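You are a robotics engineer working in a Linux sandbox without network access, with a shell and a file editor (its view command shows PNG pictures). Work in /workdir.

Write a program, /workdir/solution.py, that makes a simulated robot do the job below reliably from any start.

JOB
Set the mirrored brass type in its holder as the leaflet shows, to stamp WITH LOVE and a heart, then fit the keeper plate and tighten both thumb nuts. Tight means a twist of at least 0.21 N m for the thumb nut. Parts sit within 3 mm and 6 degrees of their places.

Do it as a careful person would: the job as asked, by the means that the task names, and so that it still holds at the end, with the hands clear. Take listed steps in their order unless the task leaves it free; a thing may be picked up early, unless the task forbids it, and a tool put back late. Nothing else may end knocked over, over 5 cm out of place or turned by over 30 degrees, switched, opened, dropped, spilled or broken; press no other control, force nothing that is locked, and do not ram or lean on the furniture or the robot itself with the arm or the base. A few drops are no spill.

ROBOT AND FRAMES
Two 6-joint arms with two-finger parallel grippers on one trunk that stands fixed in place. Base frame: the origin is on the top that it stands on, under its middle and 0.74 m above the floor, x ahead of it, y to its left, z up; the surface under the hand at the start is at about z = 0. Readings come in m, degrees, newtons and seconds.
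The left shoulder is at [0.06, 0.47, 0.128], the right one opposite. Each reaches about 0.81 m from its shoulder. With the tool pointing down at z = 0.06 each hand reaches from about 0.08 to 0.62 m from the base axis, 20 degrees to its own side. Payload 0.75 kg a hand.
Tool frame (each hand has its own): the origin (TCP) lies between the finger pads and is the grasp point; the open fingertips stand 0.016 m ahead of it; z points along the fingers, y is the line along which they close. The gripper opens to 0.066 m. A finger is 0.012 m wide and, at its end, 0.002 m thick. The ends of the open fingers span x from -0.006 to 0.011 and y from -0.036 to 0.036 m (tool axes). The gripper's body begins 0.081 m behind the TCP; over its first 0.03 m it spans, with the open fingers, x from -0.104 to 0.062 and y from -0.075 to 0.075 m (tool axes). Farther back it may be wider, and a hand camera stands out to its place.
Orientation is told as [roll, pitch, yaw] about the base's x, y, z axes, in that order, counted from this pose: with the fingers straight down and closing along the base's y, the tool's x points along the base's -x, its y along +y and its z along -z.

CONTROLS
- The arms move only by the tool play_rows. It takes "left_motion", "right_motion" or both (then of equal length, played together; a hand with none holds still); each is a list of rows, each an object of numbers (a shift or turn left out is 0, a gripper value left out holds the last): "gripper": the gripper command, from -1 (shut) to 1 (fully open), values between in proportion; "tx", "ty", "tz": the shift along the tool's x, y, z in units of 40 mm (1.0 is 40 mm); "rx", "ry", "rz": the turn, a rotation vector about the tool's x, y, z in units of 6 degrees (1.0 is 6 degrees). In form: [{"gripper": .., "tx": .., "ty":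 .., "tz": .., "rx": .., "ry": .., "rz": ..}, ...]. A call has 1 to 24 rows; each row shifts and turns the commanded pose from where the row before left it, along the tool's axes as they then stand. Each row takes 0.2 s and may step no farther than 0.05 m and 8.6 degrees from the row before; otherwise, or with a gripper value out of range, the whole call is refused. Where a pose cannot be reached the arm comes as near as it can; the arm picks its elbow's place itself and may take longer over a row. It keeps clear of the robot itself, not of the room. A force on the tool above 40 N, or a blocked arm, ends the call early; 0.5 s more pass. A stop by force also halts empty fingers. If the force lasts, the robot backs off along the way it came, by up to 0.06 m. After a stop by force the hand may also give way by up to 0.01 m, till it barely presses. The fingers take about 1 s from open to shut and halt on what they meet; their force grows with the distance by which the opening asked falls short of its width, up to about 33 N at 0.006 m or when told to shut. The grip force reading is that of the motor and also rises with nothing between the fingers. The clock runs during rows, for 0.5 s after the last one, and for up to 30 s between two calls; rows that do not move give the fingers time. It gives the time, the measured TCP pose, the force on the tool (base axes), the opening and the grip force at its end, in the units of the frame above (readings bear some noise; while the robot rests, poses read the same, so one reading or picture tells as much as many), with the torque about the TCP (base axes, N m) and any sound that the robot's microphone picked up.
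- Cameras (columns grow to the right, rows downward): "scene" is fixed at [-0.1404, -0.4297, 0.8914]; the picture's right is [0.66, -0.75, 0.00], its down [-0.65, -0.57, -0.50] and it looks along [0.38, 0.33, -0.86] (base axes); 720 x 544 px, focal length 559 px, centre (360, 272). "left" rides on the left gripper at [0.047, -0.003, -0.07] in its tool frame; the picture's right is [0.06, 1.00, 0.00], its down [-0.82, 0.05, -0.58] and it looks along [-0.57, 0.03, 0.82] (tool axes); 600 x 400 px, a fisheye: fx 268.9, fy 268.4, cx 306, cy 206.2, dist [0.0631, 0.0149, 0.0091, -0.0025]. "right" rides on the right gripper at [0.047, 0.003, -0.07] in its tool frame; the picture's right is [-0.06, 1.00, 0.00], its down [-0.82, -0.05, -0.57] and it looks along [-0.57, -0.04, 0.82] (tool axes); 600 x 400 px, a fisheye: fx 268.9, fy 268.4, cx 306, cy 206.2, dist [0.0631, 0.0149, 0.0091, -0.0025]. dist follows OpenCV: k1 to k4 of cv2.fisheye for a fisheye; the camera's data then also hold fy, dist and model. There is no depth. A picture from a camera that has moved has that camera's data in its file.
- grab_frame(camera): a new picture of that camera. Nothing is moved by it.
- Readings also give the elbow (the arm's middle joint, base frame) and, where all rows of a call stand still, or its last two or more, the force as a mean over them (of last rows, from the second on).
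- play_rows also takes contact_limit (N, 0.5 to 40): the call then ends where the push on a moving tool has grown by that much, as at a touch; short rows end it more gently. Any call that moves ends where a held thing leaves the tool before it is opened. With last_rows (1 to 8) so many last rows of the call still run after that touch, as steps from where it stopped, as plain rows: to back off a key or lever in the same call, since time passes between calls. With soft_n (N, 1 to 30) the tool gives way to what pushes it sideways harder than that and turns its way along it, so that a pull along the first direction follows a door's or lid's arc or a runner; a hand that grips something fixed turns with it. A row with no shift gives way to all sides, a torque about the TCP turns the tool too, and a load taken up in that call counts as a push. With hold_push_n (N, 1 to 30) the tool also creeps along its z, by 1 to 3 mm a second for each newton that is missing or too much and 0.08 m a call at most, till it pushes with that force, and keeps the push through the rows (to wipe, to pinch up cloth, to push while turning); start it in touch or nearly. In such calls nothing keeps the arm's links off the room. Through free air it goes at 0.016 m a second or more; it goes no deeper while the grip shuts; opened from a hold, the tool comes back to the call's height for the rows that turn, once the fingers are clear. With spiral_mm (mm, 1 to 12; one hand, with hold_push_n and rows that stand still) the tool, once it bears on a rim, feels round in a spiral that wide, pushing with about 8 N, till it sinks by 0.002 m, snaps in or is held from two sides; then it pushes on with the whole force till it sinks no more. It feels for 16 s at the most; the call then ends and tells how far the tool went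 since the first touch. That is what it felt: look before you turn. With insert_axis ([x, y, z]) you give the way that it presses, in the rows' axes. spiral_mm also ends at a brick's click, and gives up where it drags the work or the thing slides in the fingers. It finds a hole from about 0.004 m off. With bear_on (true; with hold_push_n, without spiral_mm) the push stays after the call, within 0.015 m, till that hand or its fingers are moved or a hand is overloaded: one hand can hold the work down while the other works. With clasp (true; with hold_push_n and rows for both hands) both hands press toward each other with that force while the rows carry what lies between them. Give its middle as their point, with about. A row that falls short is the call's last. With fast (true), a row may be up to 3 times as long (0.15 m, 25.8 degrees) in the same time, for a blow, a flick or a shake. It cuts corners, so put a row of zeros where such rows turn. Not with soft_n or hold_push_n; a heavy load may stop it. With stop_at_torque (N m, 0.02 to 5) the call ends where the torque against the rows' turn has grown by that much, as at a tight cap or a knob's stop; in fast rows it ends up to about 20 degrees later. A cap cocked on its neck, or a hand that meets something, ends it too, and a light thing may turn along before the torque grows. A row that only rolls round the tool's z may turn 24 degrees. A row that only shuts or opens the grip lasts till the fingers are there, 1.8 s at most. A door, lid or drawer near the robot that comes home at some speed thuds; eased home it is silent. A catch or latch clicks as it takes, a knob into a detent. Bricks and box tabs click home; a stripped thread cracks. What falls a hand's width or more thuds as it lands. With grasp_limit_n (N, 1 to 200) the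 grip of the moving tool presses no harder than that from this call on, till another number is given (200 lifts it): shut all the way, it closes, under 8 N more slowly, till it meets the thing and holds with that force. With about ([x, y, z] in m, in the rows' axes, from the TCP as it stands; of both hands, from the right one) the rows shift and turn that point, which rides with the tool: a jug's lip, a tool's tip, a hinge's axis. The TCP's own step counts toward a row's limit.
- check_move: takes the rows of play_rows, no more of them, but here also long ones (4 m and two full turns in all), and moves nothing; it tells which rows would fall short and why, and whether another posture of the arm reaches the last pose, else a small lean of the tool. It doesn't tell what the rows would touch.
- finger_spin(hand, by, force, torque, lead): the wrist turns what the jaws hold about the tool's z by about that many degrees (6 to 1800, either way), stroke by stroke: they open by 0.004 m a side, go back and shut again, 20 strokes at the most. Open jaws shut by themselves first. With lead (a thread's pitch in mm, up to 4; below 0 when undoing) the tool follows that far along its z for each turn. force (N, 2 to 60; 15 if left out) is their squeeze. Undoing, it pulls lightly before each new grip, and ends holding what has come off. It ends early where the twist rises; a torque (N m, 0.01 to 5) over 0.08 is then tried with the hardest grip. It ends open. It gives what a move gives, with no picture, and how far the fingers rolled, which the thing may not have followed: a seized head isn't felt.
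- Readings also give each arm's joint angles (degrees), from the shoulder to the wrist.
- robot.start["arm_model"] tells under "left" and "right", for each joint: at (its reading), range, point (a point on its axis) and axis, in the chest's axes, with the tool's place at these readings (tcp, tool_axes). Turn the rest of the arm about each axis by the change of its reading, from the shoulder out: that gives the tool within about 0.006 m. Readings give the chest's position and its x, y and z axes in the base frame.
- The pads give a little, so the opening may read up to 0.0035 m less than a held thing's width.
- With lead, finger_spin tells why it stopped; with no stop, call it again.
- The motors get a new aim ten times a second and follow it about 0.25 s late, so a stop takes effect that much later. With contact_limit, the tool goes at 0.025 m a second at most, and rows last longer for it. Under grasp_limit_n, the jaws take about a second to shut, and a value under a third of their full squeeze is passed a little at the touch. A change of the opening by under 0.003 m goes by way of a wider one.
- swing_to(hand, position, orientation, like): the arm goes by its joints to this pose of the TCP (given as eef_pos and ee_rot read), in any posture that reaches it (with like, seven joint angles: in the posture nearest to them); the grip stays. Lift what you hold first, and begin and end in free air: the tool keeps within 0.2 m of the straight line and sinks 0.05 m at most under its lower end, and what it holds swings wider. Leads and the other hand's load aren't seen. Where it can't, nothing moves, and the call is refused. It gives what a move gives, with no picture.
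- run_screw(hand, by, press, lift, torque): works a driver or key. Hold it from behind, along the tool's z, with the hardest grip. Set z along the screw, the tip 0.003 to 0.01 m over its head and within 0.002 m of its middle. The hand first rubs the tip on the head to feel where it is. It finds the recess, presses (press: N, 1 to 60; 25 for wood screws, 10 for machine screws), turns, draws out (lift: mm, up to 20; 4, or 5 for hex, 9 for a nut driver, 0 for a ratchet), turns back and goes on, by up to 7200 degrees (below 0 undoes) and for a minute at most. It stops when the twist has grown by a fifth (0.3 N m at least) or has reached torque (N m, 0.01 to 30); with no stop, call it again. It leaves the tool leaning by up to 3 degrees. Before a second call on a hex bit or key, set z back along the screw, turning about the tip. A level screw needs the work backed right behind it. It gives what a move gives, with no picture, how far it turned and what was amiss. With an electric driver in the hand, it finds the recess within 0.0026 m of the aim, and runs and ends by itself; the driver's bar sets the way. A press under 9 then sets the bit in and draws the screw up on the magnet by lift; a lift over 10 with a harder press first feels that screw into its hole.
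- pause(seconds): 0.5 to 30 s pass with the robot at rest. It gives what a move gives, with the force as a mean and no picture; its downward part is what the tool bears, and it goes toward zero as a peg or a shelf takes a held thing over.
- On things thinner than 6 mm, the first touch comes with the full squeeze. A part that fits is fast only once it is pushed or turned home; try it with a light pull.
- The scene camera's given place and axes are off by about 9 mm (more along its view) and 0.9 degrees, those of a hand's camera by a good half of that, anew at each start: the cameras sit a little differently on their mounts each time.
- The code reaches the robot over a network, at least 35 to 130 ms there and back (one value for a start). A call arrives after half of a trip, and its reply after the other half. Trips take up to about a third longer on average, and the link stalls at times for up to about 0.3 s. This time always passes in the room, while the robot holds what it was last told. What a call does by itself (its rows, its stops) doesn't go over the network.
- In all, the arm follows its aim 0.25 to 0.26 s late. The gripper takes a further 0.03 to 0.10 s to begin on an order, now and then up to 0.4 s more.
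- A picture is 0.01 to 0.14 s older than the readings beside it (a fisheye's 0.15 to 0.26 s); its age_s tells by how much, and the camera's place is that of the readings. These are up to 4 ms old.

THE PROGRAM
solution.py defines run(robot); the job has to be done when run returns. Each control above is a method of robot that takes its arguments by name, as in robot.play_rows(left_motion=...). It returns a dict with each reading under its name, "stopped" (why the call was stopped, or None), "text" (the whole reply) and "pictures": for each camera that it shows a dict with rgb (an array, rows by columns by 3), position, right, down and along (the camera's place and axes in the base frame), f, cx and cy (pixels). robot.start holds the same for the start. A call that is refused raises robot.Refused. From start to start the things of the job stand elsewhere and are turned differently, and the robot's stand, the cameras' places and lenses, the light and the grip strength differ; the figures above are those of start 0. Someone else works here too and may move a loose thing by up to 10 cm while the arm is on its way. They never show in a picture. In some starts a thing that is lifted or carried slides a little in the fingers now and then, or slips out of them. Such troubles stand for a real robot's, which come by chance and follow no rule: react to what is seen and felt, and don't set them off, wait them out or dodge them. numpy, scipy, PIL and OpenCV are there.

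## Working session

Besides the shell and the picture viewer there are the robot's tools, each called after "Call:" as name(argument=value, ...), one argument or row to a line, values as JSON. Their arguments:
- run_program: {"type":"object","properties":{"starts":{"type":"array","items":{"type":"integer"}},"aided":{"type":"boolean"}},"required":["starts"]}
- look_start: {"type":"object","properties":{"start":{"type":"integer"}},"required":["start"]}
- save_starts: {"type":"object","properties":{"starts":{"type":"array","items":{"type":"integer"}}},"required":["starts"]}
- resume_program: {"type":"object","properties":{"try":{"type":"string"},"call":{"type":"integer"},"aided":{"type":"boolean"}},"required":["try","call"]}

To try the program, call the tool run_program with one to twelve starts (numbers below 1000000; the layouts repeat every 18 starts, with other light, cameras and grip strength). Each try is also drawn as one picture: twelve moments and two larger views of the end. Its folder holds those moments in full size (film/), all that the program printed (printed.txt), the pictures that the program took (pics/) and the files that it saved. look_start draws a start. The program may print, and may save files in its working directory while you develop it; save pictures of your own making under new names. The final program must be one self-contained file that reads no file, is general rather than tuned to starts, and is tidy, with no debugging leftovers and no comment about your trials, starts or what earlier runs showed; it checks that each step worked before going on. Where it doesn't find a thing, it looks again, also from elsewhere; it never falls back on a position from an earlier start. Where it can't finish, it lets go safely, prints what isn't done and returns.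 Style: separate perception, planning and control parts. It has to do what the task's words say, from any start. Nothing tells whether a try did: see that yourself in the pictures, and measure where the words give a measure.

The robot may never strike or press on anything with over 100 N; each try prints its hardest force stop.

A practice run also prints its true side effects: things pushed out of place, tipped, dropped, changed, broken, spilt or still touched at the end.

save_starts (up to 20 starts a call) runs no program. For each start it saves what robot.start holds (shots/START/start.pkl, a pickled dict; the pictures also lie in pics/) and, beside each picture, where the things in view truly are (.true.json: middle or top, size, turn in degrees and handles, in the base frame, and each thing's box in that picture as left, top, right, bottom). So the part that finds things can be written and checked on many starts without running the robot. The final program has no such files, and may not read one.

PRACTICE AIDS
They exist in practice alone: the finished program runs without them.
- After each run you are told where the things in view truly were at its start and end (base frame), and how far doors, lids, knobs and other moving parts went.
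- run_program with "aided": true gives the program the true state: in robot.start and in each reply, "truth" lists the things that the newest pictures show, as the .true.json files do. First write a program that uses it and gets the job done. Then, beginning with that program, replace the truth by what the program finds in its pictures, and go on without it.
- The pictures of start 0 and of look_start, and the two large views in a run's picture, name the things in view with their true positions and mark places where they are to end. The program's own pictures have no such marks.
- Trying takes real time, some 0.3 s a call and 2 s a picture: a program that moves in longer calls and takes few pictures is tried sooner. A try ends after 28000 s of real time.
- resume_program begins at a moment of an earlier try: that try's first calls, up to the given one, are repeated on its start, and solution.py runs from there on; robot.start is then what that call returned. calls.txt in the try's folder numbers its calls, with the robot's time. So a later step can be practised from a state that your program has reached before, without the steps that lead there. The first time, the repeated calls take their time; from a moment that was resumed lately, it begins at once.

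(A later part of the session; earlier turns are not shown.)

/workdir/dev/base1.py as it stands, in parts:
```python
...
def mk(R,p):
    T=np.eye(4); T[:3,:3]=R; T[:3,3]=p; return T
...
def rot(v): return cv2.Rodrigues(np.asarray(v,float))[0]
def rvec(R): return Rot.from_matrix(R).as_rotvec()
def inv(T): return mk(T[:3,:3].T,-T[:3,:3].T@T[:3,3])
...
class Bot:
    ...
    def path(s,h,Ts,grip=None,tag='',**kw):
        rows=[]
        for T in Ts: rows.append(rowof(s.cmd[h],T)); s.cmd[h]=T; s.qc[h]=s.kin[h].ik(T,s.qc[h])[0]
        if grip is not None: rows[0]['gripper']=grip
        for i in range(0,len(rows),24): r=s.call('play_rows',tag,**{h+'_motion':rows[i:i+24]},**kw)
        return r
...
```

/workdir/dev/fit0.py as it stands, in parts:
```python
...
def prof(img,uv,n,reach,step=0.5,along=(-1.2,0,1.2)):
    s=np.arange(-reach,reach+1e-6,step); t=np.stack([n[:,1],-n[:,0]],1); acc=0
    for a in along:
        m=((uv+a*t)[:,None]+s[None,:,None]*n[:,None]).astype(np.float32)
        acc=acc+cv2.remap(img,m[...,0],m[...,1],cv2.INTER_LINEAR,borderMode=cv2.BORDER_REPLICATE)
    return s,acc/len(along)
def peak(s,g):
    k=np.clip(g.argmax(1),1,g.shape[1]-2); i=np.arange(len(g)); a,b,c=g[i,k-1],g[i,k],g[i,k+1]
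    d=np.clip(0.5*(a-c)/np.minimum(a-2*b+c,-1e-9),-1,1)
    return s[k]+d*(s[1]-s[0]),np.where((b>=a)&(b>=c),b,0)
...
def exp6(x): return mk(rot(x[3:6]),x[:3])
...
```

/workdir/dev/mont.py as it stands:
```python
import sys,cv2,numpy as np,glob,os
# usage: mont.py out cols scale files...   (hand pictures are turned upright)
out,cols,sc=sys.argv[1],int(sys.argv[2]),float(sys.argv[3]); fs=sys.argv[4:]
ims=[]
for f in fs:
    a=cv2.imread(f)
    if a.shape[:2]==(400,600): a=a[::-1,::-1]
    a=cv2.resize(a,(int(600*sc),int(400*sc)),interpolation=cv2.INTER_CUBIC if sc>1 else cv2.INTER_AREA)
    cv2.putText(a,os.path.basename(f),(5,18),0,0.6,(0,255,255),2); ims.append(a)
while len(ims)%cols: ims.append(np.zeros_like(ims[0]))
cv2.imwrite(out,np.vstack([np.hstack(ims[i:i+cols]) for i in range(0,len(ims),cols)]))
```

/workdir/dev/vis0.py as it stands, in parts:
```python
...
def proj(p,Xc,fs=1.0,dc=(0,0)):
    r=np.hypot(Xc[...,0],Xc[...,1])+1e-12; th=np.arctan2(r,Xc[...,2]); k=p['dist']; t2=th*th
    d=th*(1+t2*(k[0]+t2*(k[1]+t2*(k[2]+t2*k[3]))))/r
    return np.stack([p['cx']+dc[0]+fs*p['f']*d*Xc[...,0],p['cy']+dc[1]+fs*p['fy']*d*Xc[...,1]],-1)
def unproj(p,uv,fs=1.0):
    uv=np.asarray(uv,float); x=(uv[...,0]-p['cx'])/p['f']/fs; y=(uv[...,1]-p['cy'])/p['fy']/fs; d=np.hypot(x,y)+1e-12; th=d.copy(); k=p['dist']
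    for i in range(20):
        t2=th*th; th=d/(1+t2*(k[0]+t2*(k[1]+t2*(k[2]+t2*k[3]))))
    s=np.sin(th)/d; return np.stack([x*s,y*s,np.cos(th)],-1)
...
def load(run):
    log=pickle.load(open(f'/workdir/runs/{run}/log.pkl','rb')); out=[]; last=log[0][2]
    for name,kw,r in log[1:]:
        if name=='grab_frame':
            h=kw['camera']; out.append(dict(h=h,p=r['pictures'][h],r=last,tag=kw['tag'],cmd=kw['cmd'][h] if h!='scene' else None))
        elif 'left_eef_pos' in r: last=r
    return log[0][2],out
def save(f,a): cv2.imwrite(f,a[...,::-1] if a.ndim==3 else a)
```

```bash
cd /workdir; cat dev/ba0.py; cat dev/ba1.py; cat dev/kin1.py; tail -22 solution.py; ls shots/0 shots/0/pics; cat shots/0/pics/*scene*.true.json | head -c 3000
```

```text
from fit0 import *
D0=dict(mx0=-.105,mx1=.060,my0=.165,my1=.300,mz=.0083,kL=.128,kW=.021,wL=.072,wW=.009,kz0=.020,kz1=.025,
        bL=.135,bW=.028,bz=.008,rL=.130,rW=.023,sW=.011,sL=.071,rz=.016)
names=list(D0); 
def solids(d):
    mats=np.array([[[d['mx0'],d['my0'],d['mz']-1e-5],[d['mx1'],d['my1'],d['mz']]],[[d['mx0'],-d['my1'],d['mz']-1e-5],[d['mx1'],-d['my0'],d['mz']]]])
    k=np.array([[[-d['kW'],-d['kL'],d['kz0']],[-d['wW'],d['kL'],d['kz1']]],[[d['wW'],-d['kL'],d['kz0']],[d['kW'],d['kL'],d['kz1']]],
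       [[-d['wW'],d['wL'],d['kz0']],[d['wW'],d['kL'],d['kz1']]],[[-d['wW'],-d['kL'],d['kz0']],[d['wW'],-d['wL'],d['kz1']]]])+[.02,0,0]
    h=np.array([[[-d['bW'],-d['bL'],0],[d['bW'],d['bL'],d['bz']]],[[-d['rW'],-d['rL'],d['bz']],[-d['sW'],d['rL'],d['rz']]],[[d['sW'],-d['rL'],d['bz']],[d['rW'],d['rL'],d['rz']]],
       [[-d['sW'],d['sL'],d['bz']],[d['sW'],d['rL'],d['rz']]],[[-d['sW'],-d['rL'],d['bz']],[d['sW'],-d['sL'],d['rz']]]])+[-.068,0,.008]
    return np.concatenate([mats,k,h])
BI,AX,FR=box_edges(solids(D0),0.005)
keep=~((BI<2)&((FR[:,2]==0)|(AX==2))); BI,AX,FR=BI[keep],AX[keep],FR[keep]
def points(d):
    B=solids(d); return B[BI,0]+FR*(B[BI,1]-B[BI,0])
def measure(f,d,reach,what='mkhc'):
    p=f['p']; C=f['C']; a,rg,rb=feats(p['rgb']); X=points(d); B=solids(d); tan=np.eye(3)[AX]
    uv,n,kind=classify(p,C,B[2:],X,tan,f['fs']); um,nm,km=classify(p,C,B,X,tan,f['fs'])
    m=BI<2; n[m]=nm[m]; kind[m]=km[m]
    ok=inside(uv,f['mask']); res=[]
    for key,sel,ft,thr in(('m',m&(kind==1),rg,0.03),('k',(BI>=2)&(BI<6)&(kind==1),rb,0.03),('h',(BI>=6)&(kind==1),rb,0.025),('c',(BI>=6)&(kind==2),None,15)):
        i=np.where(sel&ok)[0]
        if key not in what or not len(i): continue
        o,st=search(a,ft,uv[i],n[i],reach if ft is not None else min(reach,2.5)); g=(st>thr)&inside(uv[i]+o[:,None]*n[i],f['mask'])
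        res.append((i[g],uv[i][g]+o[g,None]*n[i][g],n[i][g],np.full(g.sum(),1.0 if ft is not None else 0.5)))
    return [np.concatenate(x) for x in zip(*res)] if res else None
def resid(f,X,M,x=np.zeros(6),dl=np.zeros(3)):
    i,u,n,w=M; return ((proj(f['p'],ap(inv(f['C']@exp6(x)),X[i]),f['fs']+dl[0],dl[1:]*100)-u)*n).sum(1)
def jac(fun,k,e=1e-6):
    r=fun(np.zeros(k)); return r,np.stack([(fun(np.eye(k)[j]*e)-r)/e for j in range(k)],1)
def fitpose(f,d,sched):
    X=points(d)
    for reach,what in sched:
        M=measure(f,d,reach,what)
        if M is None or len(M[0])<10: f['n']=0; return
        for it in range(4):
            r,Jp=jac(lambda x:resid(f,X,M,x),6); sc=max(reach/4,0.5); w=M[3]/(1+(r/sc)**2)**2/sc**2
            D=inv(f['C0'])@f['C']; x0=np.r_[D[:3,3],rvec(D[:3,:3])]; Pm=np.diag(1/np.array([.005]*3+[.03]*3)**2)*f.get('pw',3)
            H=Jp.T@(Jp*w[:,None])+Pm; f['C']=f['C']@exp6(-np.linalg.solve(H,Jp.T@(w*r)+Pm@x0))
    f['M']=M; f['n']=int((np.abs(r)<1).sum()); f['med']=np.median(np.abs(r)); f['cov']=np.linalg.inv(H)
def draw(f,d,sc=1.7):
    a=cv2.resize(f['p']['rgb'],None,fx=sc,fy=sc,interpolation=cv2.INTER_CUBIC); X=points(d)
    uv,n,kind=classify(f['p'],f['C'],solids(d),X,np.eye(3)[AX],f['fs'])
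    for u,k in zip(uv,kind):
        if k: cv2.circle(a,tuple(np.round(((u+.5)*sc-.5)*8).astype(int)),6,(255,0,0) if k==1 else (0,0,255),-1,cv2.LINE_AA,3)
    return a[::-1,::-1]
BOARD={3:(.27,.01),5:(.32,.06),6:(.27,-.04),7:(.32,.06),8:(.32,.06),9:(.27,.06),10:(.22,.06),11:(.32,.06)}
if __name__=='__main__':
    ALL=[]
    for s,(bx,by) in BOARD.items():
        st,F=load(f'005_start{s}'); W=mk(np.eye(3),[-bx,-by,0])
        for h in('left','right'):
            G=[f for f in F if f['h']==h and f['tag']!='grip']; mask=fingermask(G)
            for f in G:
                f.update(s=s,mask=mask,Cr=W@camT(f['p']),fs=1.0); f['C0']=f['Cr']; f['C']=f['Cr'].copy()
                fitpose(f,D0,[(40,'m'),(30,'mk'),(20,'mkh'),(10,'mkh'),(5,'mkh'),(3,'mkhc')])
            E=np.array([np.r_[(inv(f['Cr'])@f['C'])[:3,3],rvec((inv(f['Cr'])@f['C'])[:3,:3])] for f in G]); e=np.median(E,0)
            for f in G:
                if f['med']>0.6:
                    g=dict(f); g['C0']=f['Cr']@exp6(e); g['C']=g['C0'].copy(); fitpose(g,D0,[(20,'m'),(15,'mkh'),(10,'mkh'),(5,'mkh'),(3,'mkhc')])
                    if g['n']>f['n']: f.update(g)
            print(s,h,np.round(e*[1e3,1e3,1e3,57.3,57.3,57.3],1),' '.join(f"{f['n']}/{f['med']:.1f}" for f in G))
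            ALL+=G
    pickle.dump(ALL,open('/tmp/all.pkl','wb'))
from ba0 import *
ALL=pickle.load(open('/tmp/all.pkl','rb')); d=dict(D0)
free=[k for k in names if k not in('mz','kL','kz1')]
keys=sorted({(f['s'],f['h']) for f in ALL})
for outer in range(3):
    for inner in range(3):
        nd=len(free); N=nd+len(keys); H=np.zeros((N,N)); g=np.zeros(N); X=points(d)
        Xd=[points({**d,k:d[k]+1e-6}) for k in free]; back=[]
        for f in ALL:
            if f['n']<150: continue
            M=f['M']; r,Jp=jac(lambda x:resid(f,X,M,x),6); Jd=np.stack([(resid(f,x,M)-r)/1e-6 for x in Xd]+[(resid(f,X,M,dl=np.array([1e-6,0,0]))-r)/1e-6],1)
            w=M[3]/(1+(r/0.7)**2)**2; A=Jp.T@(Jp*w[:,None])+np.eye(6)*1; B=Jp.T@(Jd*w[:,None]); Ai=np.linalg.inv(A)
            idx=np.r_[np.arange(nd),nd+keys.index((f['s'],f['h']))]
            H[np.ix_(idx,idx)]+=Jd.T@(Jd*w[:,None])-B.T@Ai@B; g[idx]+=Jd.T@(w*r)-B.T@Ai@(Jp.T@(w*r)); back.append((f,Ai,B,Jp.T@(w*r),idx))
        x=-np.linalg.solve(H+np.eye(N)*1e-3,g)
        for k,v in zip(free,x): d[k]+=v
        for f,Ai,B,gp,idx in back: f['C']=f['C']@exp6(-Ai@(gp+B@x[idx]))
        for f in ALL: f['fs']+=x[nd+keys.index((f['s'],f['h']))]
    print({k:round(v*1e3,2) for k,v in d.items()}); print([round(next(f for f in ALL if (f['s'],f['h'])==k)['fs'],4) for k in keys],flush=True)
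    if outer<2:
        for f in ALL: f['pw']=0.3; f['C0']=f['C'].copy(); fitpose(f,d,[(3,'mkhc')])
        print(np.median([f['med'] for f in ALL]))
pickle.dump((ALL,d),open('/tmp/all2.pkl','wb'))
G=[f for f in ALL if f['s']==9 and f['h']=='left']
ims=[draw(G[i],d) for i in(7,16,18,2)]
save('/tmp/a.png',np.vstack([np.hstack(ims[:2]),np.hstack(ims[2:])]))
from fit0 import *
from scipy.optimize import least_squares
BOARD={3:(.27,.01),5:(.32,.06),6:(.27,-.04),7:(.32,.06),8:(.32,.06),9:(.27,.06),10:(.22,.06),11:(.32,.06)}
F,K=pickle.load(open('poses.pkl','rb'))
XC={'left':mk(rot(np.radians([-28.1,-26.48,83.65])),[.0473,-.0027,-.0703]),'right':mk(rot(np.radians([-26.87,-28.57,90.23])),[.0472,.003,-.0702])}
np.set_printoptions(linewidth=200,precision=2,suppress=True)
for f in F:
    h=f['h']; k=K[f['s'],h]; W=mk(np.eye(3),[*BOARD[f['s']],0]); f['Ct']=W@f['C']; f['Cg']=W@f['Cr']
    q=np.radians(np.array(f['r'][h+'_joint angles'])[J]); f['qj']=q
    f['qt']=k.ik(P(f['r'][h+'_eef_pos'],f['r'][h+'_ee_rot']),q)[0]; f['qg']=k.ik(f['Cg']@inv(XC[h]),q)[0]; f['qc']=k.ik(f['cmd'],q)[0]
def twist(p,a): return np.hstack([np.cross(p,a),a])
def design(f,src):
    "columns in camera frame twist"
    k=K[f['s'],f['h']]; T,p,a=k.chain(f[src]); C=T@XC[f['h']]; R=C[:3,:3]
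    Jq=np.vstack([R.T@np.cross(a,C[:3,3]-p).T,R.T@a.T])
    D=inv(C)@f['Ct']; e=np.r_[D[:3,3],rvec(D[:3,:3])]
    Jb=np.vstack([np.hstack([R.T,R.T@np.cross(np.eye(3),C[:3,3]-p[1]).T]),np.hstack([np.zeros((3,3)),R.T])])
    lev=lambda j,x: np.cross(x-p[j],[0,0,-1])@a[j]
    d405=ap(T,np.array([-.08,0,-.1]))
    return e,Jq,Jb,dict(sh=[lev(1,p[2]),lev(1,p[4]),lev(1,p[5])],el=[lev(2,p[4]),lev(2,p[5])],fr=lev(3,p[5]),wp=lev(4,p[5]),wr=lev(5,d405),frd=lev(3,d405),wpd=lev(4,d405))
if __name__=='__main__':
  print('cam-vs-tcp joints',np.degrees(np.std([f['qg']-f['qt'] for f in F],0)),'tcp-vs-joint',np.degrees(np.std([f['qj']-f['qt'] for f in F],0)))
  print('cmd-read mean',np.degrees(np.mean([f['qc']-f['qt'] for f in F],0)),'std',np.degrees(np.std([f['qc']-f['qt'] for f in F],0)))
  for src in('qj','qt','qg'):
    for model in('cam','cam+q','cam+q+base','cam+q+grav','cam+q+grav+base','cam+q+grav+back'):
        res=[]
        for key in K:
            G=[f for f in F if (f['s'],f['h'])==key]; A=[];b=[];Ws=[]
            for f in G:
                e,Jq,Jb,g=design(f,src); cols=[np.eye(6)]
                if '+q' in model: cols.append(Jq[:,:5])
                if 'base' in model: cols.append(Jb)
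                if 'grav' in model: cols+=[Jq[:,[1]]*(g['sh'][0]*.4+g['sh'][2]*.6),Jq[:,[2]]*g['el'][1],Jq[:,[3]]*g['fr'],Jq[:,[4]]*g['wp']]
                if 'back' in model: cols+=[Jq*np.tanh((f['qc']-f['qt'])/0.002)]
                A.append(np.hstack(cols)); b.append(e)
            w=np.array([1e3]*3+[57.3*3]*3); A=np.array(A); b=np.array(b)
            Aw=(A*w[None,:,None]).reshape(-1,A.shape[2]); x=np.linalg.lstsq(Aw,(b*w).ravel(),rcond=1e-6)[0]
            res.append((b-A@x)*np.sqrt(b.size/(b.size-len(x))))
        r=np.vstack(res)*[1e3,1e3,1e3,57.3,57.3,57.3]; print(src,model,'rms',np.sqrt((r**2).mean(0)),'mad',1.48*np.median(np.abs(r),0))
    def pic(s,cam,tag=''): return s.call('grab_frame',tag,camera=cam)['pictures'][cam]
    def save(s): pickle.dump(s.log,open('log.pkl','wb'))
def run(robot):
    b=Bot(robot); T0=time.time()
    rng=np.random.default_rng(int(abs(robot.start['left_eef_pos'][0])*1e4))
    def ok(h,T):
        return b.kin[h].ik(T,b.qc[h])[1]<1e-4
    for h,sg in(('left',1),('right',-1)):
        b.go(h,[0.28,0.40*sg,0.22],[0,0,0],fast=True)
    for h,sg in(('left',1),('right',-1)):
        poses=[([.34,.28,.16],[0,0,0]),([.34,.10,.16],[0,0,0]),([.22,.02,.12],[0,0,0]),([.22,.18,.16],[0,0,0]),([.24,.30,.16],[0,0,0]),
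          ([.20,.26,.16],[0,0,-90*sg]),([.2,.14,.12],[0,0,-90*sg]),([.22,.02,.09],[0,0,-90*sg]),([.22,-.04,.085],[0,0,-90*sg]),([.3,.05,.09],[0,0,-90*sg]),
          ([.28,.10,.12],[0,0,-170*sg]),([.30,.2,.14],[0,0,-180*sg]),([.26,.12,.12],[25*sg,0,-130*sg]),([.26,.12,.14],[0,25,-45*sg]),([.26,.12,.14],[0,-25,-45*sg]),
          ([.24,.06,.10],[0,0,45*sg]),([.22,.0,.09],[0,0,90*sg]),([.3,.2,.10],[0,0,90*sg]),([.22,.04,.09],[0,15,0]),([.30,.12,.09],[0,0,0])]
        for p,r in poses:
            p=np.array(p)*[1,sg,1]+rng.uniform(-1,1,3)*[.01,.01,.004]
            if not ok(h,P(p,r)): print('skip',h,p); continue
            b.go(h,p,r,fast=True); b.call('play_rows',**{h+'_motion':[{}]}); b.pic(h)
        b.go(h,[0.28,0.40*sg,0.22],[0,0,0],fast=True)
        for g in(0,-0.4,-1,1):
            b.call('play_rows',**{h+'_motion':[{'gripper':g},{}]}); b.pic(h,'grip')
    b.save(); print('wall',T0%10000,time.time()-T0)
shots/0:
pics
start.pkl

shots/0/pics:
000_left.json
000_left.png
000_left.true.json
000_right.json
000_right.png
000_right.true.json
000_scene.json
000_scene.png
000_scene.true.json
{"time_s": 0.0, "things": [{"name": "steel type holder", "centre": [0.237, -0.061, 0.027], "size": [0.27, 0.056, 0.038], "yaw": -104.0, "tilt": 0, "foot_top_z": [0.008, 0.046], "box": [290, 204, 400, 327]}, {"name": "letter w type block", "centre": [0.203, 0.108, 0.025], "size": [0.014, 0.02, 0.034], "yaw": 180.0, "tilt": 0, "foot_top_z": [0.008, 0.042], "box": [256, 211, 270, 230]}, {"name": "letter i type block", "centre": [0.437, -0.322, 0.025], "size": [0.014, 0.02, 0.034], "yaw": -43.0, "tilt": 0, "foot_top_z": [0.008, 0.042], "box": [519, 261, 533, 278]}, {"name": "letter t type block", "centre": [0.157, -0.349, 0.017], "size": [0.014, 0.02, 0.034], "yaw": 71.0, "tilt": 0, "foot_top_z":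 [0.0, 0.034], "box": [436, 388, 452, 406]}, {"name": "letter h type block", "centre": [0.152, -0.262, 0.017], "size": [0.014, 0.02, 0.034], "yaw": -146.0, "tilt": 0, "foot_top_z": [0.0, 0.034], "box": [393, 357, 406, 372]}, {"name": "blank type block", "centre": [0.34, 0.264, 0.021], "size": [0.014, 0.02, 0.026], "yaw": 135.0, "tilt": 0, "foot_top_z": [0.008, 0.034], "box": [253, 132, 262, 147]}, {"name": "letter l type block", "centre": [0.428, -0.071, 0.025], "size": [0.014, 0.02, 0.034], "yaw": -99.0, "tilt": 0, "foot_top_z": [0.008, 0.042], "box": [406, 189, 419, 207]}, {"name": "letter o type block", "centre": [0.387, 0.039, 0.025], "size": [0.014, 0.02, 0.034], "yaw": 15.0, "tilt": 0, "foot_top_z": [0.008, 0.042], "box": [349, 172, 361, 190]}, {"name": "letter v type block", "centre": [0.416, -0.291, 0.025], "size": [0.014, 0.02, 0.034], "yaw": -92.0, "tilt": 0, "foot_top_z": [0.008, 0.042], "box": [497, 257, 513, 276]}, {"name": "letter e type block", "centre": [0.236, -0.262, 0.025], "size": [0.014, 0.02, 0.034], "yaw": -105.0, "tilt": 0, "foot_top_z": [0.008, 0.042], "box": [423, 318, 439, 336]}, {"name": "heart type block", "centre": [0.19, 0.315, 0.017], "size": [0.014, 0.02, 0.034], "yaw": 110.0, "tilt": 0, "foot_top_z": [0.0, 0.034], "box": [179, 163, 193, 180]}, {"name": "black keeper plate", "centre": [0.34, -0.04, 0.023], "size": [0.256, 0.042, 0.005], "yaw": -90.0, "tilt": 0, "foot_top_z": [0.02, 0.025], "box": [314, 176, 431, 263]}, {"name": "thumb nut", "centre": [0.4, 0.244, 0.015], "size": [0.028, 0.028, 0.013], "yaw": 180.0, "tilt": 0, "foot_top_z": [0.008, 0.021], "box": [278, 122, 292, 136]}, {"name": "thumb nut", "centre": [0.398, -0.253, 0.015], "size": [0.028, 0.028, 0.013], "yaw": -21.0, "tilt": 0, "foot_top_z": [0.008, 0.021], "box": [473, 255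, 489, 271]}, {"name": "letter s type block", "centre": [0.35, 0.16, 0.025], "size": [0.014, 0.02, 0.034], "yaw": -90.0, "tilt": 0, "foot_top_z": [0.008, 0.042], "box": [291, 152, 304, 170]}, {"name": "letter n type block", "centre": [0.295, 0.16, 0.025], "size": [0.014, 0.02, 0.034], "yaw": -90.0, "tilt": 0, "foot_top_z": [0.008, 0.042], "box": [272, 168, 285, 187]}]}
```

View /workdir/start0/pics/000_scene.png

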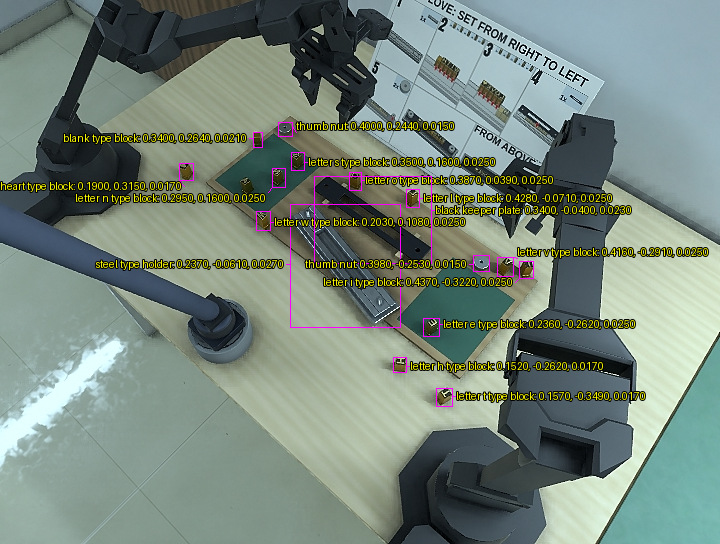

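```bash
cd /workdir; ls runs/003_start0/pics runs/005_start9/pics | head -120; python3 - <<'E'
import json,glob
for s in range(18):
    d={}
    for f in glob.glob(f'shots/{s}/pics/*.true.json'):
        for t in json.load(open(f))['things']:
            k=t['name'].replace('letter ','').replace(' type block','').replace('steel type ','').replace('black ','').replace('thumb ','')
            if k=='nut': k='nut%d'%(t['centre'][1]*1000)
            d[k]=t
    print(s,' '.join(f"{k[:3] if k[:3]=='nut' else k[:3]}({t['centre'][0]*1e3:.0f},{t['centre'][1]*1e3:.0f}{',T%d'%t['tilt'] if t['tilt'] else ''}{',y%d'%t['yaw'] if k in('holder',) else ''})" for k,t in d.items() if k not in('s','n','a')))
E
```

```text
runs/003_start0/pics:
000_left.json
000_left.png
000_right.json
000_right.png
000_scene.json
000_scene.png
002_left.json
002_left.png
004_left.json
004_left.png
006_left.json
006_left.png
009_left.json
009_left.png
011_left.json
011_left.png
013_left.json
013_left.png
015_left.json
015_left.png
018_left.json
018_left.png
020_left.json
020_left.png
022_left.json
022_left.png
025_left.json
025_left.png
027_left.json
027_left.png
029_left.json
029_left.png
032_left.json
032_left.png
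035_left.json
035_left.png

runs/005_start9/pics:
000_left.json
000_left.png
000_right.json
000_right.png
000_scene.json
000_scene.png
006_left.json
006_left.png
009_left.json
009_left.png
013_left.json
013_left.png
016_left.json
016_left.png
019_left.json
019_left.png
023_left.json
023_left.png
026_left.json
026_left.png
030_left.json
030_left.png
033_left.json
033_left.png
036_left.json
036_left.png
040_left.json
040_left.png
043_left.json
043_left.png
047_left.json
047_left.png
050_left.json
050_left.png
054_left.json
054_left.png
057_left.json
057_left.png
061_left.json
061_left.png
064_left.json
064_left.png
068_left.json
068_left.png
071_left.json
071_left.png
074_left.json
074_left.png
077_left.json
077_left.png
079_left.json
079_left.png
081_left.json
081_left.png
085_right.json
085_right.png
088_right.json
088_right.png
091_right.json
091_right.png
095_right.json
095_right.png
098_right.json
098_right.png
102_right.json
102_right.png
105_right.json
105_right.png
108_right.json
108_right.png
112_right.json
112_right.png
115_right.json
115_right.png
119_right.json
119_right.png
122_right.json
122_right.png
125_right.json
125_right.png
129_right.json
0 hol(237,-61,y-104) w(203,108) i(437,-322) t(157,-349) h(152,-262) bla(340,264) l(428,-71) o(387,39) v(416,-291) e(236,-262) hea(190,315) kee(340,-40) nut(400,244) nut(398,-253)
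1 hol(152,-18,T4,y72) w(166,195) i(294,-67) t(245,-347) h(292,-1) bla(405,94) l(320,-236) o(239,368) v(173,-344) e(255,3) hea(267,314) kee(340,10) nut(450,15,T16) nut(255,98) typ(320,10)
2 hol(204,52,y-90) w(94,346) i(123,-264,T90) t(368,-129) h(129,50,T90) bla(262,345) l(143,-195) o(117,108) v(248,-280,T90) e(203,-248) hea(154,229) kee(292,52) nut(329,358) nut(384,-54) typ(272,52)
3 hol(202,10,y-90) w(351,-19) i(114,-21) t(377,-200) h(317,-191) bla(94,198) l(289,-340,T90) o(392,351) v(377,-253) e(347,-88) hea(112,276,T90) kee(290,10) nut(397,51,T36) nut(369,135) typ(270,10)
4 hol(145,-19,T9,y82) w(230,92) i(118,-310,T90) t(312,-151) h(363,-240) bla(337,-17) l(241,-140) o(65,324) v(244,-97) e(384,-289) hea(89,247) kee(290,10) nut(58,122) nut(200,156) typ(528,-16) typ(270,10)
5 hol(252,60,y-90) w(160,300,T95) i(154,-39) t(439,108) h(431,-236) bla(111,302) l(227,-335) o(262,404,T90) v(268,-259) e(405,-132) hea(141,229) kee(340,60) nut(191,185,T34) nut(393,4) typ(320,60)
6 hol(202,-40,y-90) w(220,303,T95) i(353,-159) t(413,-245,T90) h(342,-266) bla(198,296,T90) l(2,-141) o(79,234) v(124,-357,T90) e(104,-86) hea(344,250) kee(290,-40) nut(102,138) nut(268,-413) typ(270,-40)
7 hol(252,60,y-90) w(434,112) i(80,-70) t(303,-288) h(388,-288,T95) bla(224,395) l(247,-280) o(288,405) v(334,-220) e(400,-137) hea(117,262) kee(340,60) nut(400,-4) nut(157,-269) typ(320,60)
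8 hol(252,60,y-90) w(419,278) i(419,-246) t(284,-134) h(250,-228) bla(144,140) l(396,81) o(432,93) v(345,-248) e(151,23) hea(377,288) kee(340,60) nut(431,30) nut(445,-116,T44)
9 hol(202,60,y-90) w(384,115) i(388,68) t(232,-189) h(424,45,T95) bla(335,49) l(117,-196,T95) o(209,419) v(207,-288) e(116,54) hea(367,399) kee(290,60) nut(75,247) nut(356,-25)
10 hol(152,60,y-90) w(222,355) i(81,71) t(354,-212) h(63,-296) bla(104,276) l(375,-29,T95) o(334,47) v(223,-249) e(141,-280,T90) hea(381,371) kee(240,60) nut(137,345) nut(178,-150) typ(220,60)
11 hol(252,60,y-90) w(307,358) i(158,-22,T95) t(169,-294) h(426,-132) bla(292,217) l(315,-258) o(412,127) v(148,-123) e(291,-114) hea(349,211) kee(340,60) nut(186,438) nut(331,-321) typ(320,60)
12 hol(252,-40,y-90) w(381,246) i(423,-271) t(401,20) h(282,-381) bla(345,316) l(172,-224,T90) o(435,-36) v(154,-85) e(413,-120) hea(465,115) kee(340,-40) nut(118,261) nut(293,-214)
13 hol(252,60,y-90) w(465,297,T90) i(165,-89,T90) t(207,-241) h(406,-146) bla(181,253) l(177,-277) o(429,400) v(362,-241) e(424,59) hea(438,144) kee(340,60) nut(266,422) nut(282,-289) typ(320,60)
14 hol(191,-40,T4,y-51) w(308,171) i(386,-32) t(171,-256) h(325,-174) bla(435,284) l(435,-189) o(233,121) v(153,-292) e(185,-347) hea(277,311) kee(340,10) nut(445,-21,T45) nut(263,-335)
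15 hol(162,-99,y88) w(234,233) i(270,-93) t(465,-175,T90) h(347,-329,T90) bla(470,56,T90) l(426,-122) o(467,-20,T90) v(258,-134) e(396,-2) hea(334,312) kee(343,-39) nut(417,197) nut(255,-31)
16 hol(202,10,y-90) w(334,170) i(419,17,T90) t(298,-359) h(374,-50) bla(338,38) l(414,-221,T95) o(93,52) v(340,-270) e(161,-216) hea(108,71,T90) kee(290,10) nut(369,330,T16) nut(11,-108) typ(270,10) typ(538,-36)
17 hol(132,26,T5,y-71) w(121,342) i(306,-294) t(165,-176) h(249,-203) bla(341,269) l(218,-244) o(362,144) v(277,-249) e(116,-176) hea(75,337) kee(290,60) nut(345,377,T38) nut(346,-3) typ(270,60)
```

```bash
cd /workdir; python3 dev/mont.py /tmp/a.png 3 1.0 runs/003_start0/pics/0{02,04,06,09,11,13,15,18,20,22,25,27}_left.png
```

```text
(no output)
```

View /tmp/a.png

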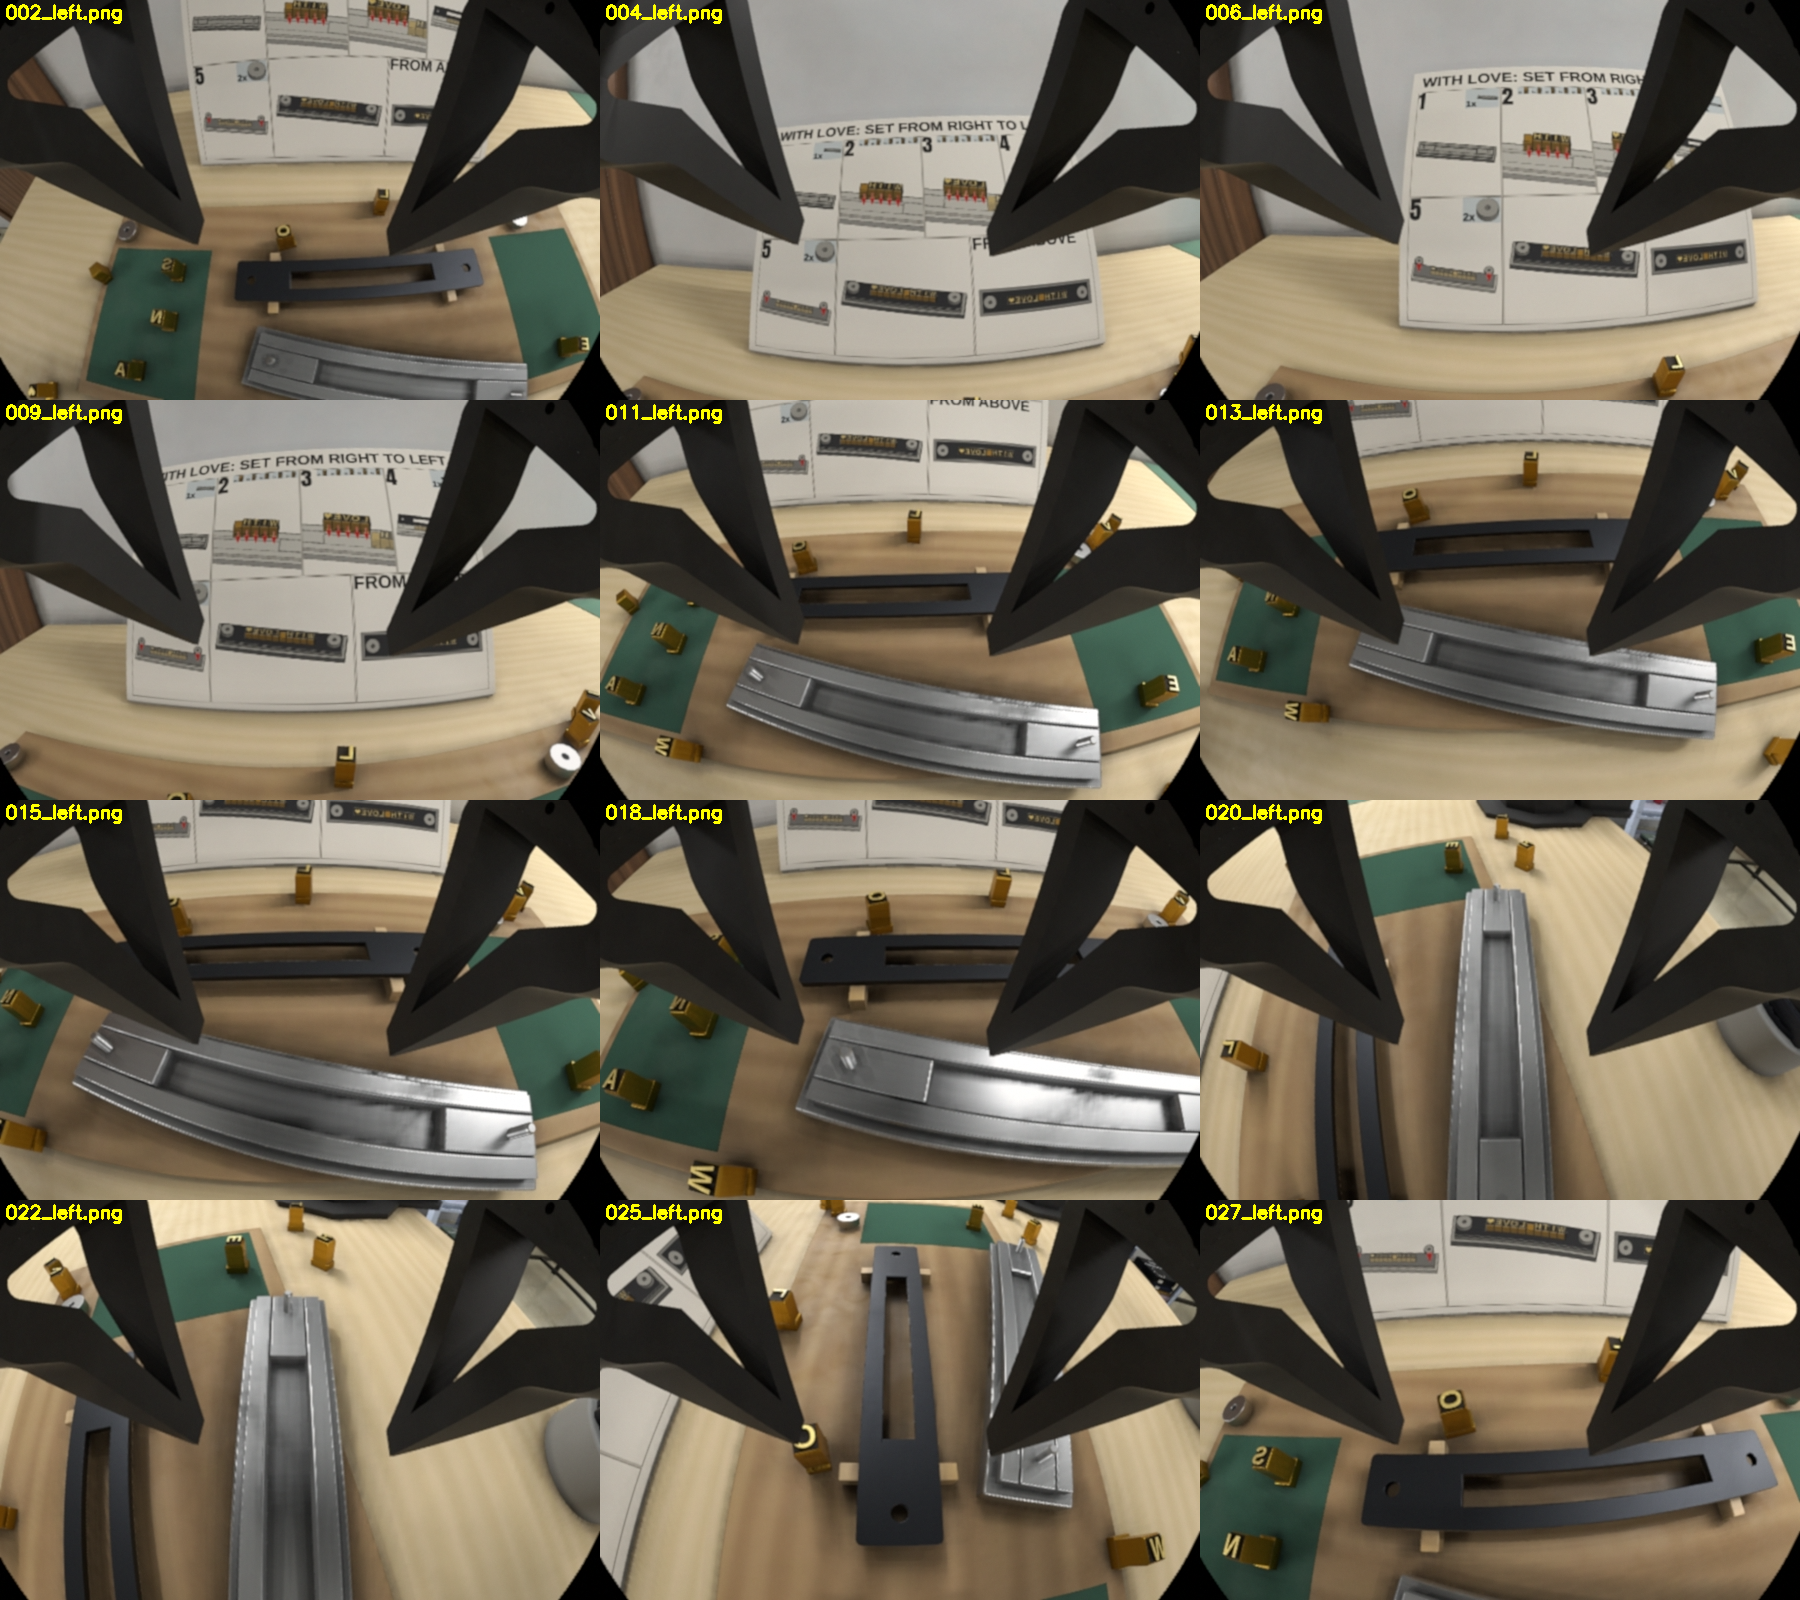

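```bash
cd /workdir; python3 dev/mont.py /tmp/a.png 2 1.5 runs/005_start9/pics/0{74,77,79,81}_left.png; ls runs/005_start9/pics | tail -12; cat runs/005_start9/pics/074_left.json; ls runs/005_start9
```

```text
146_right.json
146_right.png
150_right.json
150_right.png
153_right.json
153_right.png
155_right.json
155_right.png
157_right.json
157_right.png
160_right.json
160_right.png
{"position": [0.2355, 0.3975, 0.289], "right": [-0.062, 0.998, -0.0128], "down": [0.8158, 0.058, 0.5755], "along": [0.575, 0.0252, -0.8177], "f": 268.9, "cx": 306.0, "cy": 206.2, "fy": 268.4, "dist": [0.0631, 0.0149, 0.0091, -0.0025], "model": "fisheye", "age_s": 0.19}calls.txt
film
film.png
log.pkl
pics
printed.txt
solution.py
```

View /tmp/a.png

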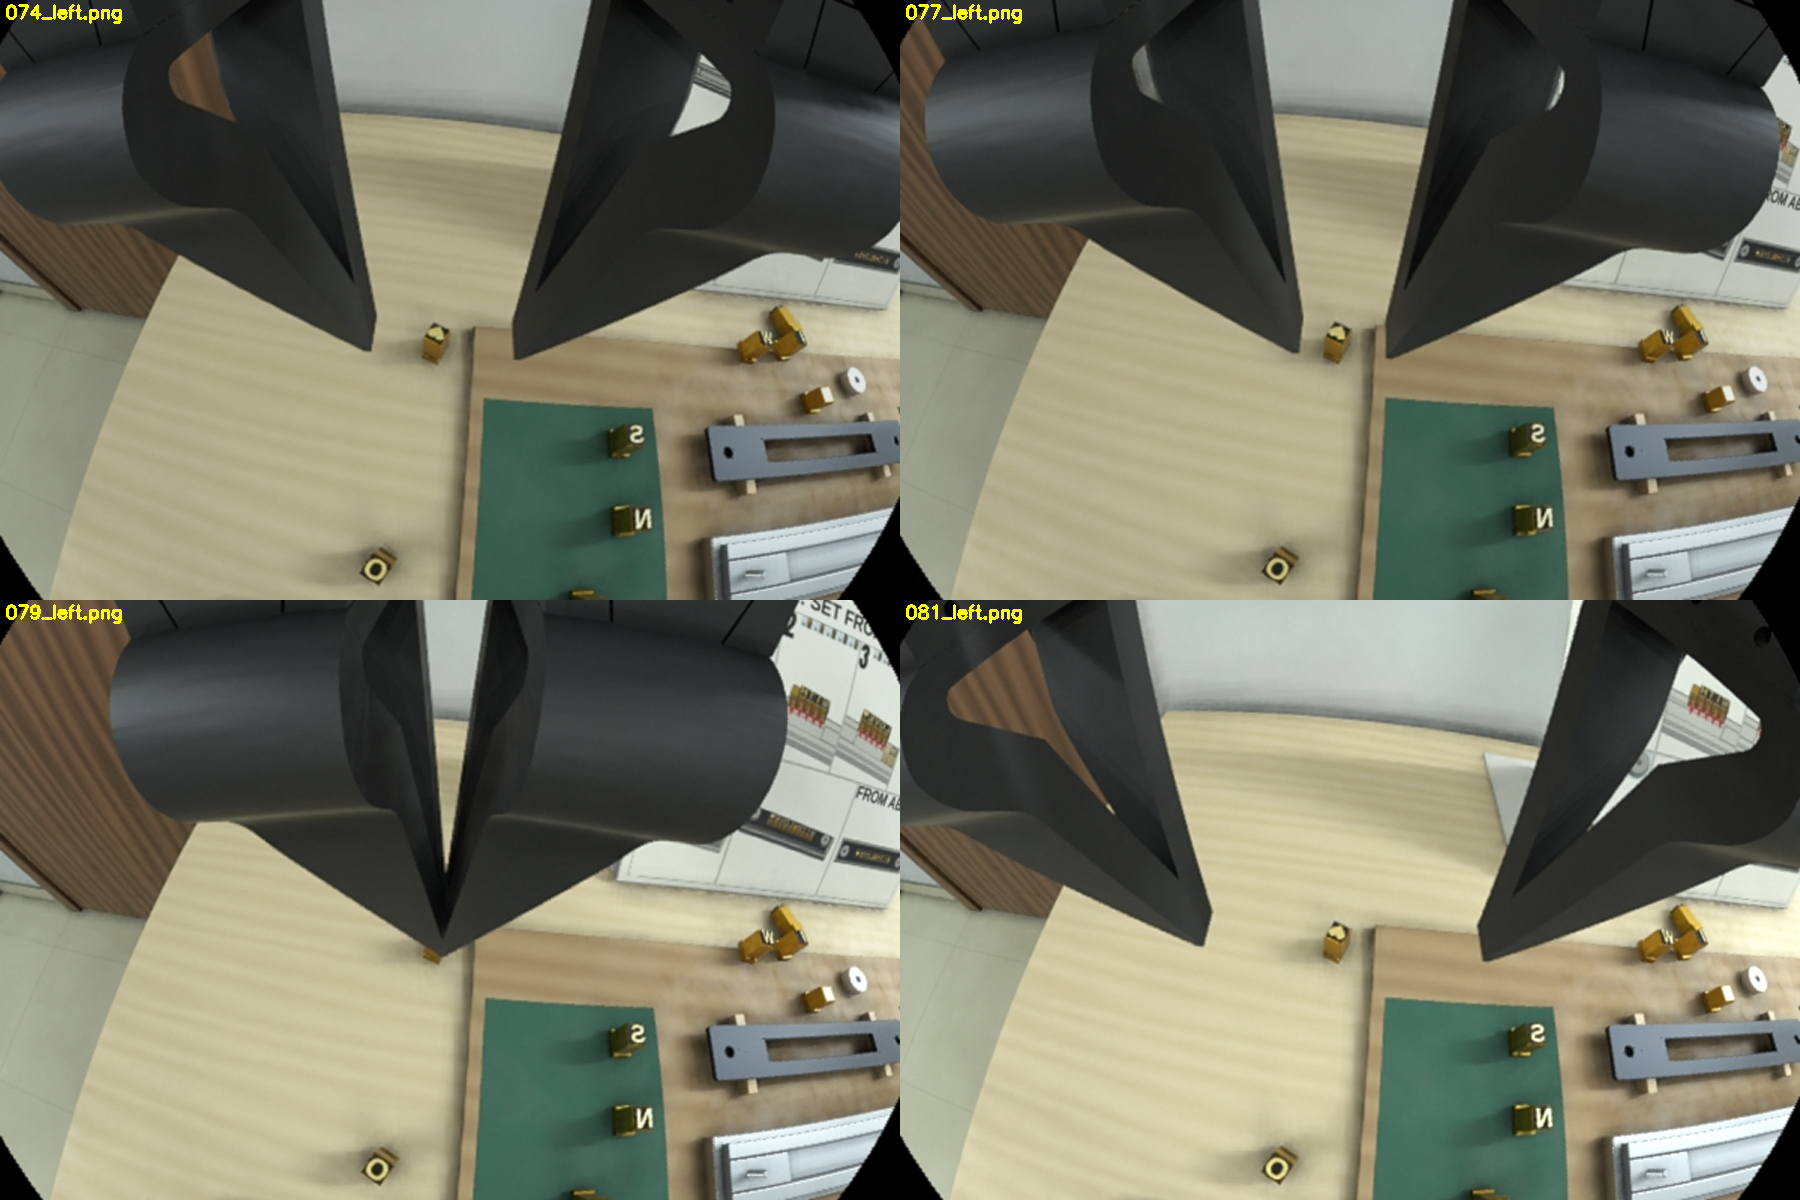

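```bash
cd /workdir/dev; cat > fing0.py <<'E'
from fit0 import *
from scipy.optimize import least_squares
np.set_printoptions(linewidth=200,precision=2,suppress=True)
XC={'left':mk(rot(np.radians([-28.1,-26.48,83.65])),[.0473,-.0027,-.0703]),'right':mk(rot(np.radians([-26.87,-28.57,90.23])),[.0472,.003,-.0702])}
import os
if not os.path.exists('/tmp/grip.pkl'):
    G=[]
    for s in(3,5,6,7,8,9,10,11):
        st,F=load(f'005_start{s}')
        G+=[dict(s=s,h=f['h'],p=f['p'],w=f['r'][f['h']+'_gripper_width']) for f in F if f['tag']=='grip']
    pickle.dump(G,open('/tmp/grip.pkl','wb'))
G=pickle.load(open('/tmp/grip.pkl','rb'))
if __name__=='__main__':
  g=[g for g in G if g['s']==9 and g['h']=='left']; print([x['w'] for x in g])
  p=g[3]['p']
  for uv,sg in(((1140,620),1),((1212,912),1),((1203,946),1),((1000,850),1),((1590,620),-1),((1478,925),-1),((1484,962),-1),((1700,875),-1)):
    u=np.array([599-(uv[0]-900)/1.5,399-(uv[1]-600)/1.5]); d=XC['left'][:3,:3]@unproj(p,u); o=XC['left'][:3,3]
    print((o+d*(sg*.033-o[1])/d[1])*1e3)
E
python3 fing0.py
```

```text
[0.033, 0.0198, 0.0, 0.0659]
[-16.25  33.   -52.01]
[-3.62 33.   15.11]
[ 6.25 33.   15.  ]
[ 27.03  33.   -45.46]
[ -8.44 -33.   -56.54]
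[ -1.2  -33.    10.85]
[  8.88 -33.    10.18]
[ 28.5  -33.   -48.34]
```

```bash
cd /workdir/dev; cat > fing1.py <<'E'
from fing0 import *
m0=np.array([-12.,-3,7,0,0,7,2,22,12,0])  # xa xb xc ya yb xc2 yc2 xd yd y0
def pts(m,w):
    m=m*1e-3; segs=[((m[0],m[3],-.04),(m[1],m[4],.016),12,.05,.9),((m[1],m[4],.016),(m[2],m[4],.016),5,.25,.75),((m[5],m[6],.016),(m[7],m[8],-.02),12,.08,.9)]
    X=[];T=[];S=[]
    for sg in(1,-1):
        for a,b,n,t0,t1 in segs:
            a=np.array(a);b=np.array(b); x=a+np.linspace(t0,t1,n)[:,None]*(b-a); x[:,1]=sg*(x[:,1]+w/2); d=(b-a)*[1,sg,1]
            X.append(x);T.append(np.tile(d,(n,1)));S.append(np.full(n,sg))
    return np.vstack(X),np.vstack(T),np.concatenate(S)
def meas(g,m,x,reach):
    X,T,S=pts(m,g['w']); Ci=inv(XC[g['h']]@exp6(x)); uv=proj(g['p'],ap(Ci,X)); t=proj(g['p'],ap(Ci,X+1e-3*T))-uv; t/=np.linalg.norm(t,axis=1)[:,None]
    n=np.stack([-t[:,1],t[:,0]],1)*S[:,None]*SG
    lum=g['p']['rgb'].astype(np.float32).mean(2); s,c=prof(lum,uv,n,reach+2); dc=c[:,4:]-c[:,:-4]
    o,st=peak(s[2:-2],dc/(c[:,:-4]+40)); o2,st2=peak(s[2:-2],dc*(np.abs(s[2:-2]-o[:,None])<2))
    return uv+o2[:,None]*n,n,(st>0.25)&(st2>20)
SG=1
keys=sorted({(g['s'],g['h']) for g in G}); GG=[g for g in G if g['w']>0.01]
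g=GG[2]; a=meas(g,m0,np.zeros(6),25)[2].sum(); SG=-1; b=meas(g,m0,np.zeros(6),25)[2].sum(); SG=1 if a>b else -1; print(a,b)
m=m0.copy(); xs={k:np.zeros(6) for k in keys}; sig=np.array([.003]*3+[.005]*3)
for reach in(30,15,6,3,3):
    M=[meas(g,m,xs[g['s'],g['h']],reach) for g in GG]
    for it in range(3):
        N=10+6*len(keys); H=np.zeros((N,N)); b=np.zeros(N); rs=[]
        for g,(u,n,ok) in zip(GG,M):
            k=keys.index((g['s'],g['h'])); x=xs[keys[k]]
            r,Jx=jac(lambda d:((proj(g['p'],ap(inv(XC[g['h']]@exp6(x+d[10:])),pts(m+d[:10]*1e3,g['w'])[0]))-u)*n).sum(1),16)
            sc=max(reach/4,.4); w=ok/(1+(r/sc)**2)**2/sc**2; i=np.r_[np.arange(10),10+6*k+np.arange(6)]
            H[np.ix_(i,i)]+=Jx.T@(Jx*w[:,None]); b[i]+=Jx.T@(w*r); rs.append(r[ok])
        pr=np.r_[np.full(10,.02),np.tile(sig,len(keys))]; cur=np.r_[(m-m0)*1e-3,np.concatenate([xs[k] for k in keys])]
        d=-np.linalg.solve(H+np.diag(1/pr**2),b+cur/pr**2); m+=d[:10]*1e3
        for i,k in enumerate(keys): xs[k]=xs[k]+d[10+6*i:16+6*i]
    rs=np.concatenate(rs); print(reach,m,len(rs),np.median(np.abs(rs)))
for k in keys:
    E=XC[k[1]]@exp6(xs[k]); print(k,(E[:3,3]-XC[k[1]][:3,3])*1e3,np.degrees(rvec(E[:3,:3]@XC[k[1]][:3,:3].T)))
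pickle.dump((m,xs),open('fing.pkl','wb'))
ims=[]
for g in GG[30:33]+GG[3:4]:
    a=cv2.resize(g['p']['rgb'],None,fx=1.5,fy=1.5,interpolation=cv2.INTER_CUBIC)
    for u in proj(g['p'],ap(inv(XC[g['h']]@exp6(xs[g['s'],g['h']])),pts(m,g['w'])[0])): cv2.circle(a,tuple(np.round(((u+.5)*1.5-.5)*8).astype(int)),8,(255,0,0),-1,cv2.LINE_AA,3)
    ims.append(a[::-1,::-1][:420])
save('/tmp/a.png',np.vstack([np.hstack(ims[:2]),np.hstack(ims[2:])]))
E
time python3 fing1.py
```

```text
4 54Traceback (most recent call last):
  File "/workdir/dev/fing1.py", line 27, in <module>
    r,Jx=jac(lambda d:((proj(g['p'],ap(inv(XC[g['h']]@exp6(x+d[10:])),pts(m+d[:10]*1e3,g['w'])[0]))-u)*n).sum(1),16)
         ^^^
NameError: name 'jac' is not defined

real	0m1.811s
user	0m1.835s
sys	0m0.181s
```

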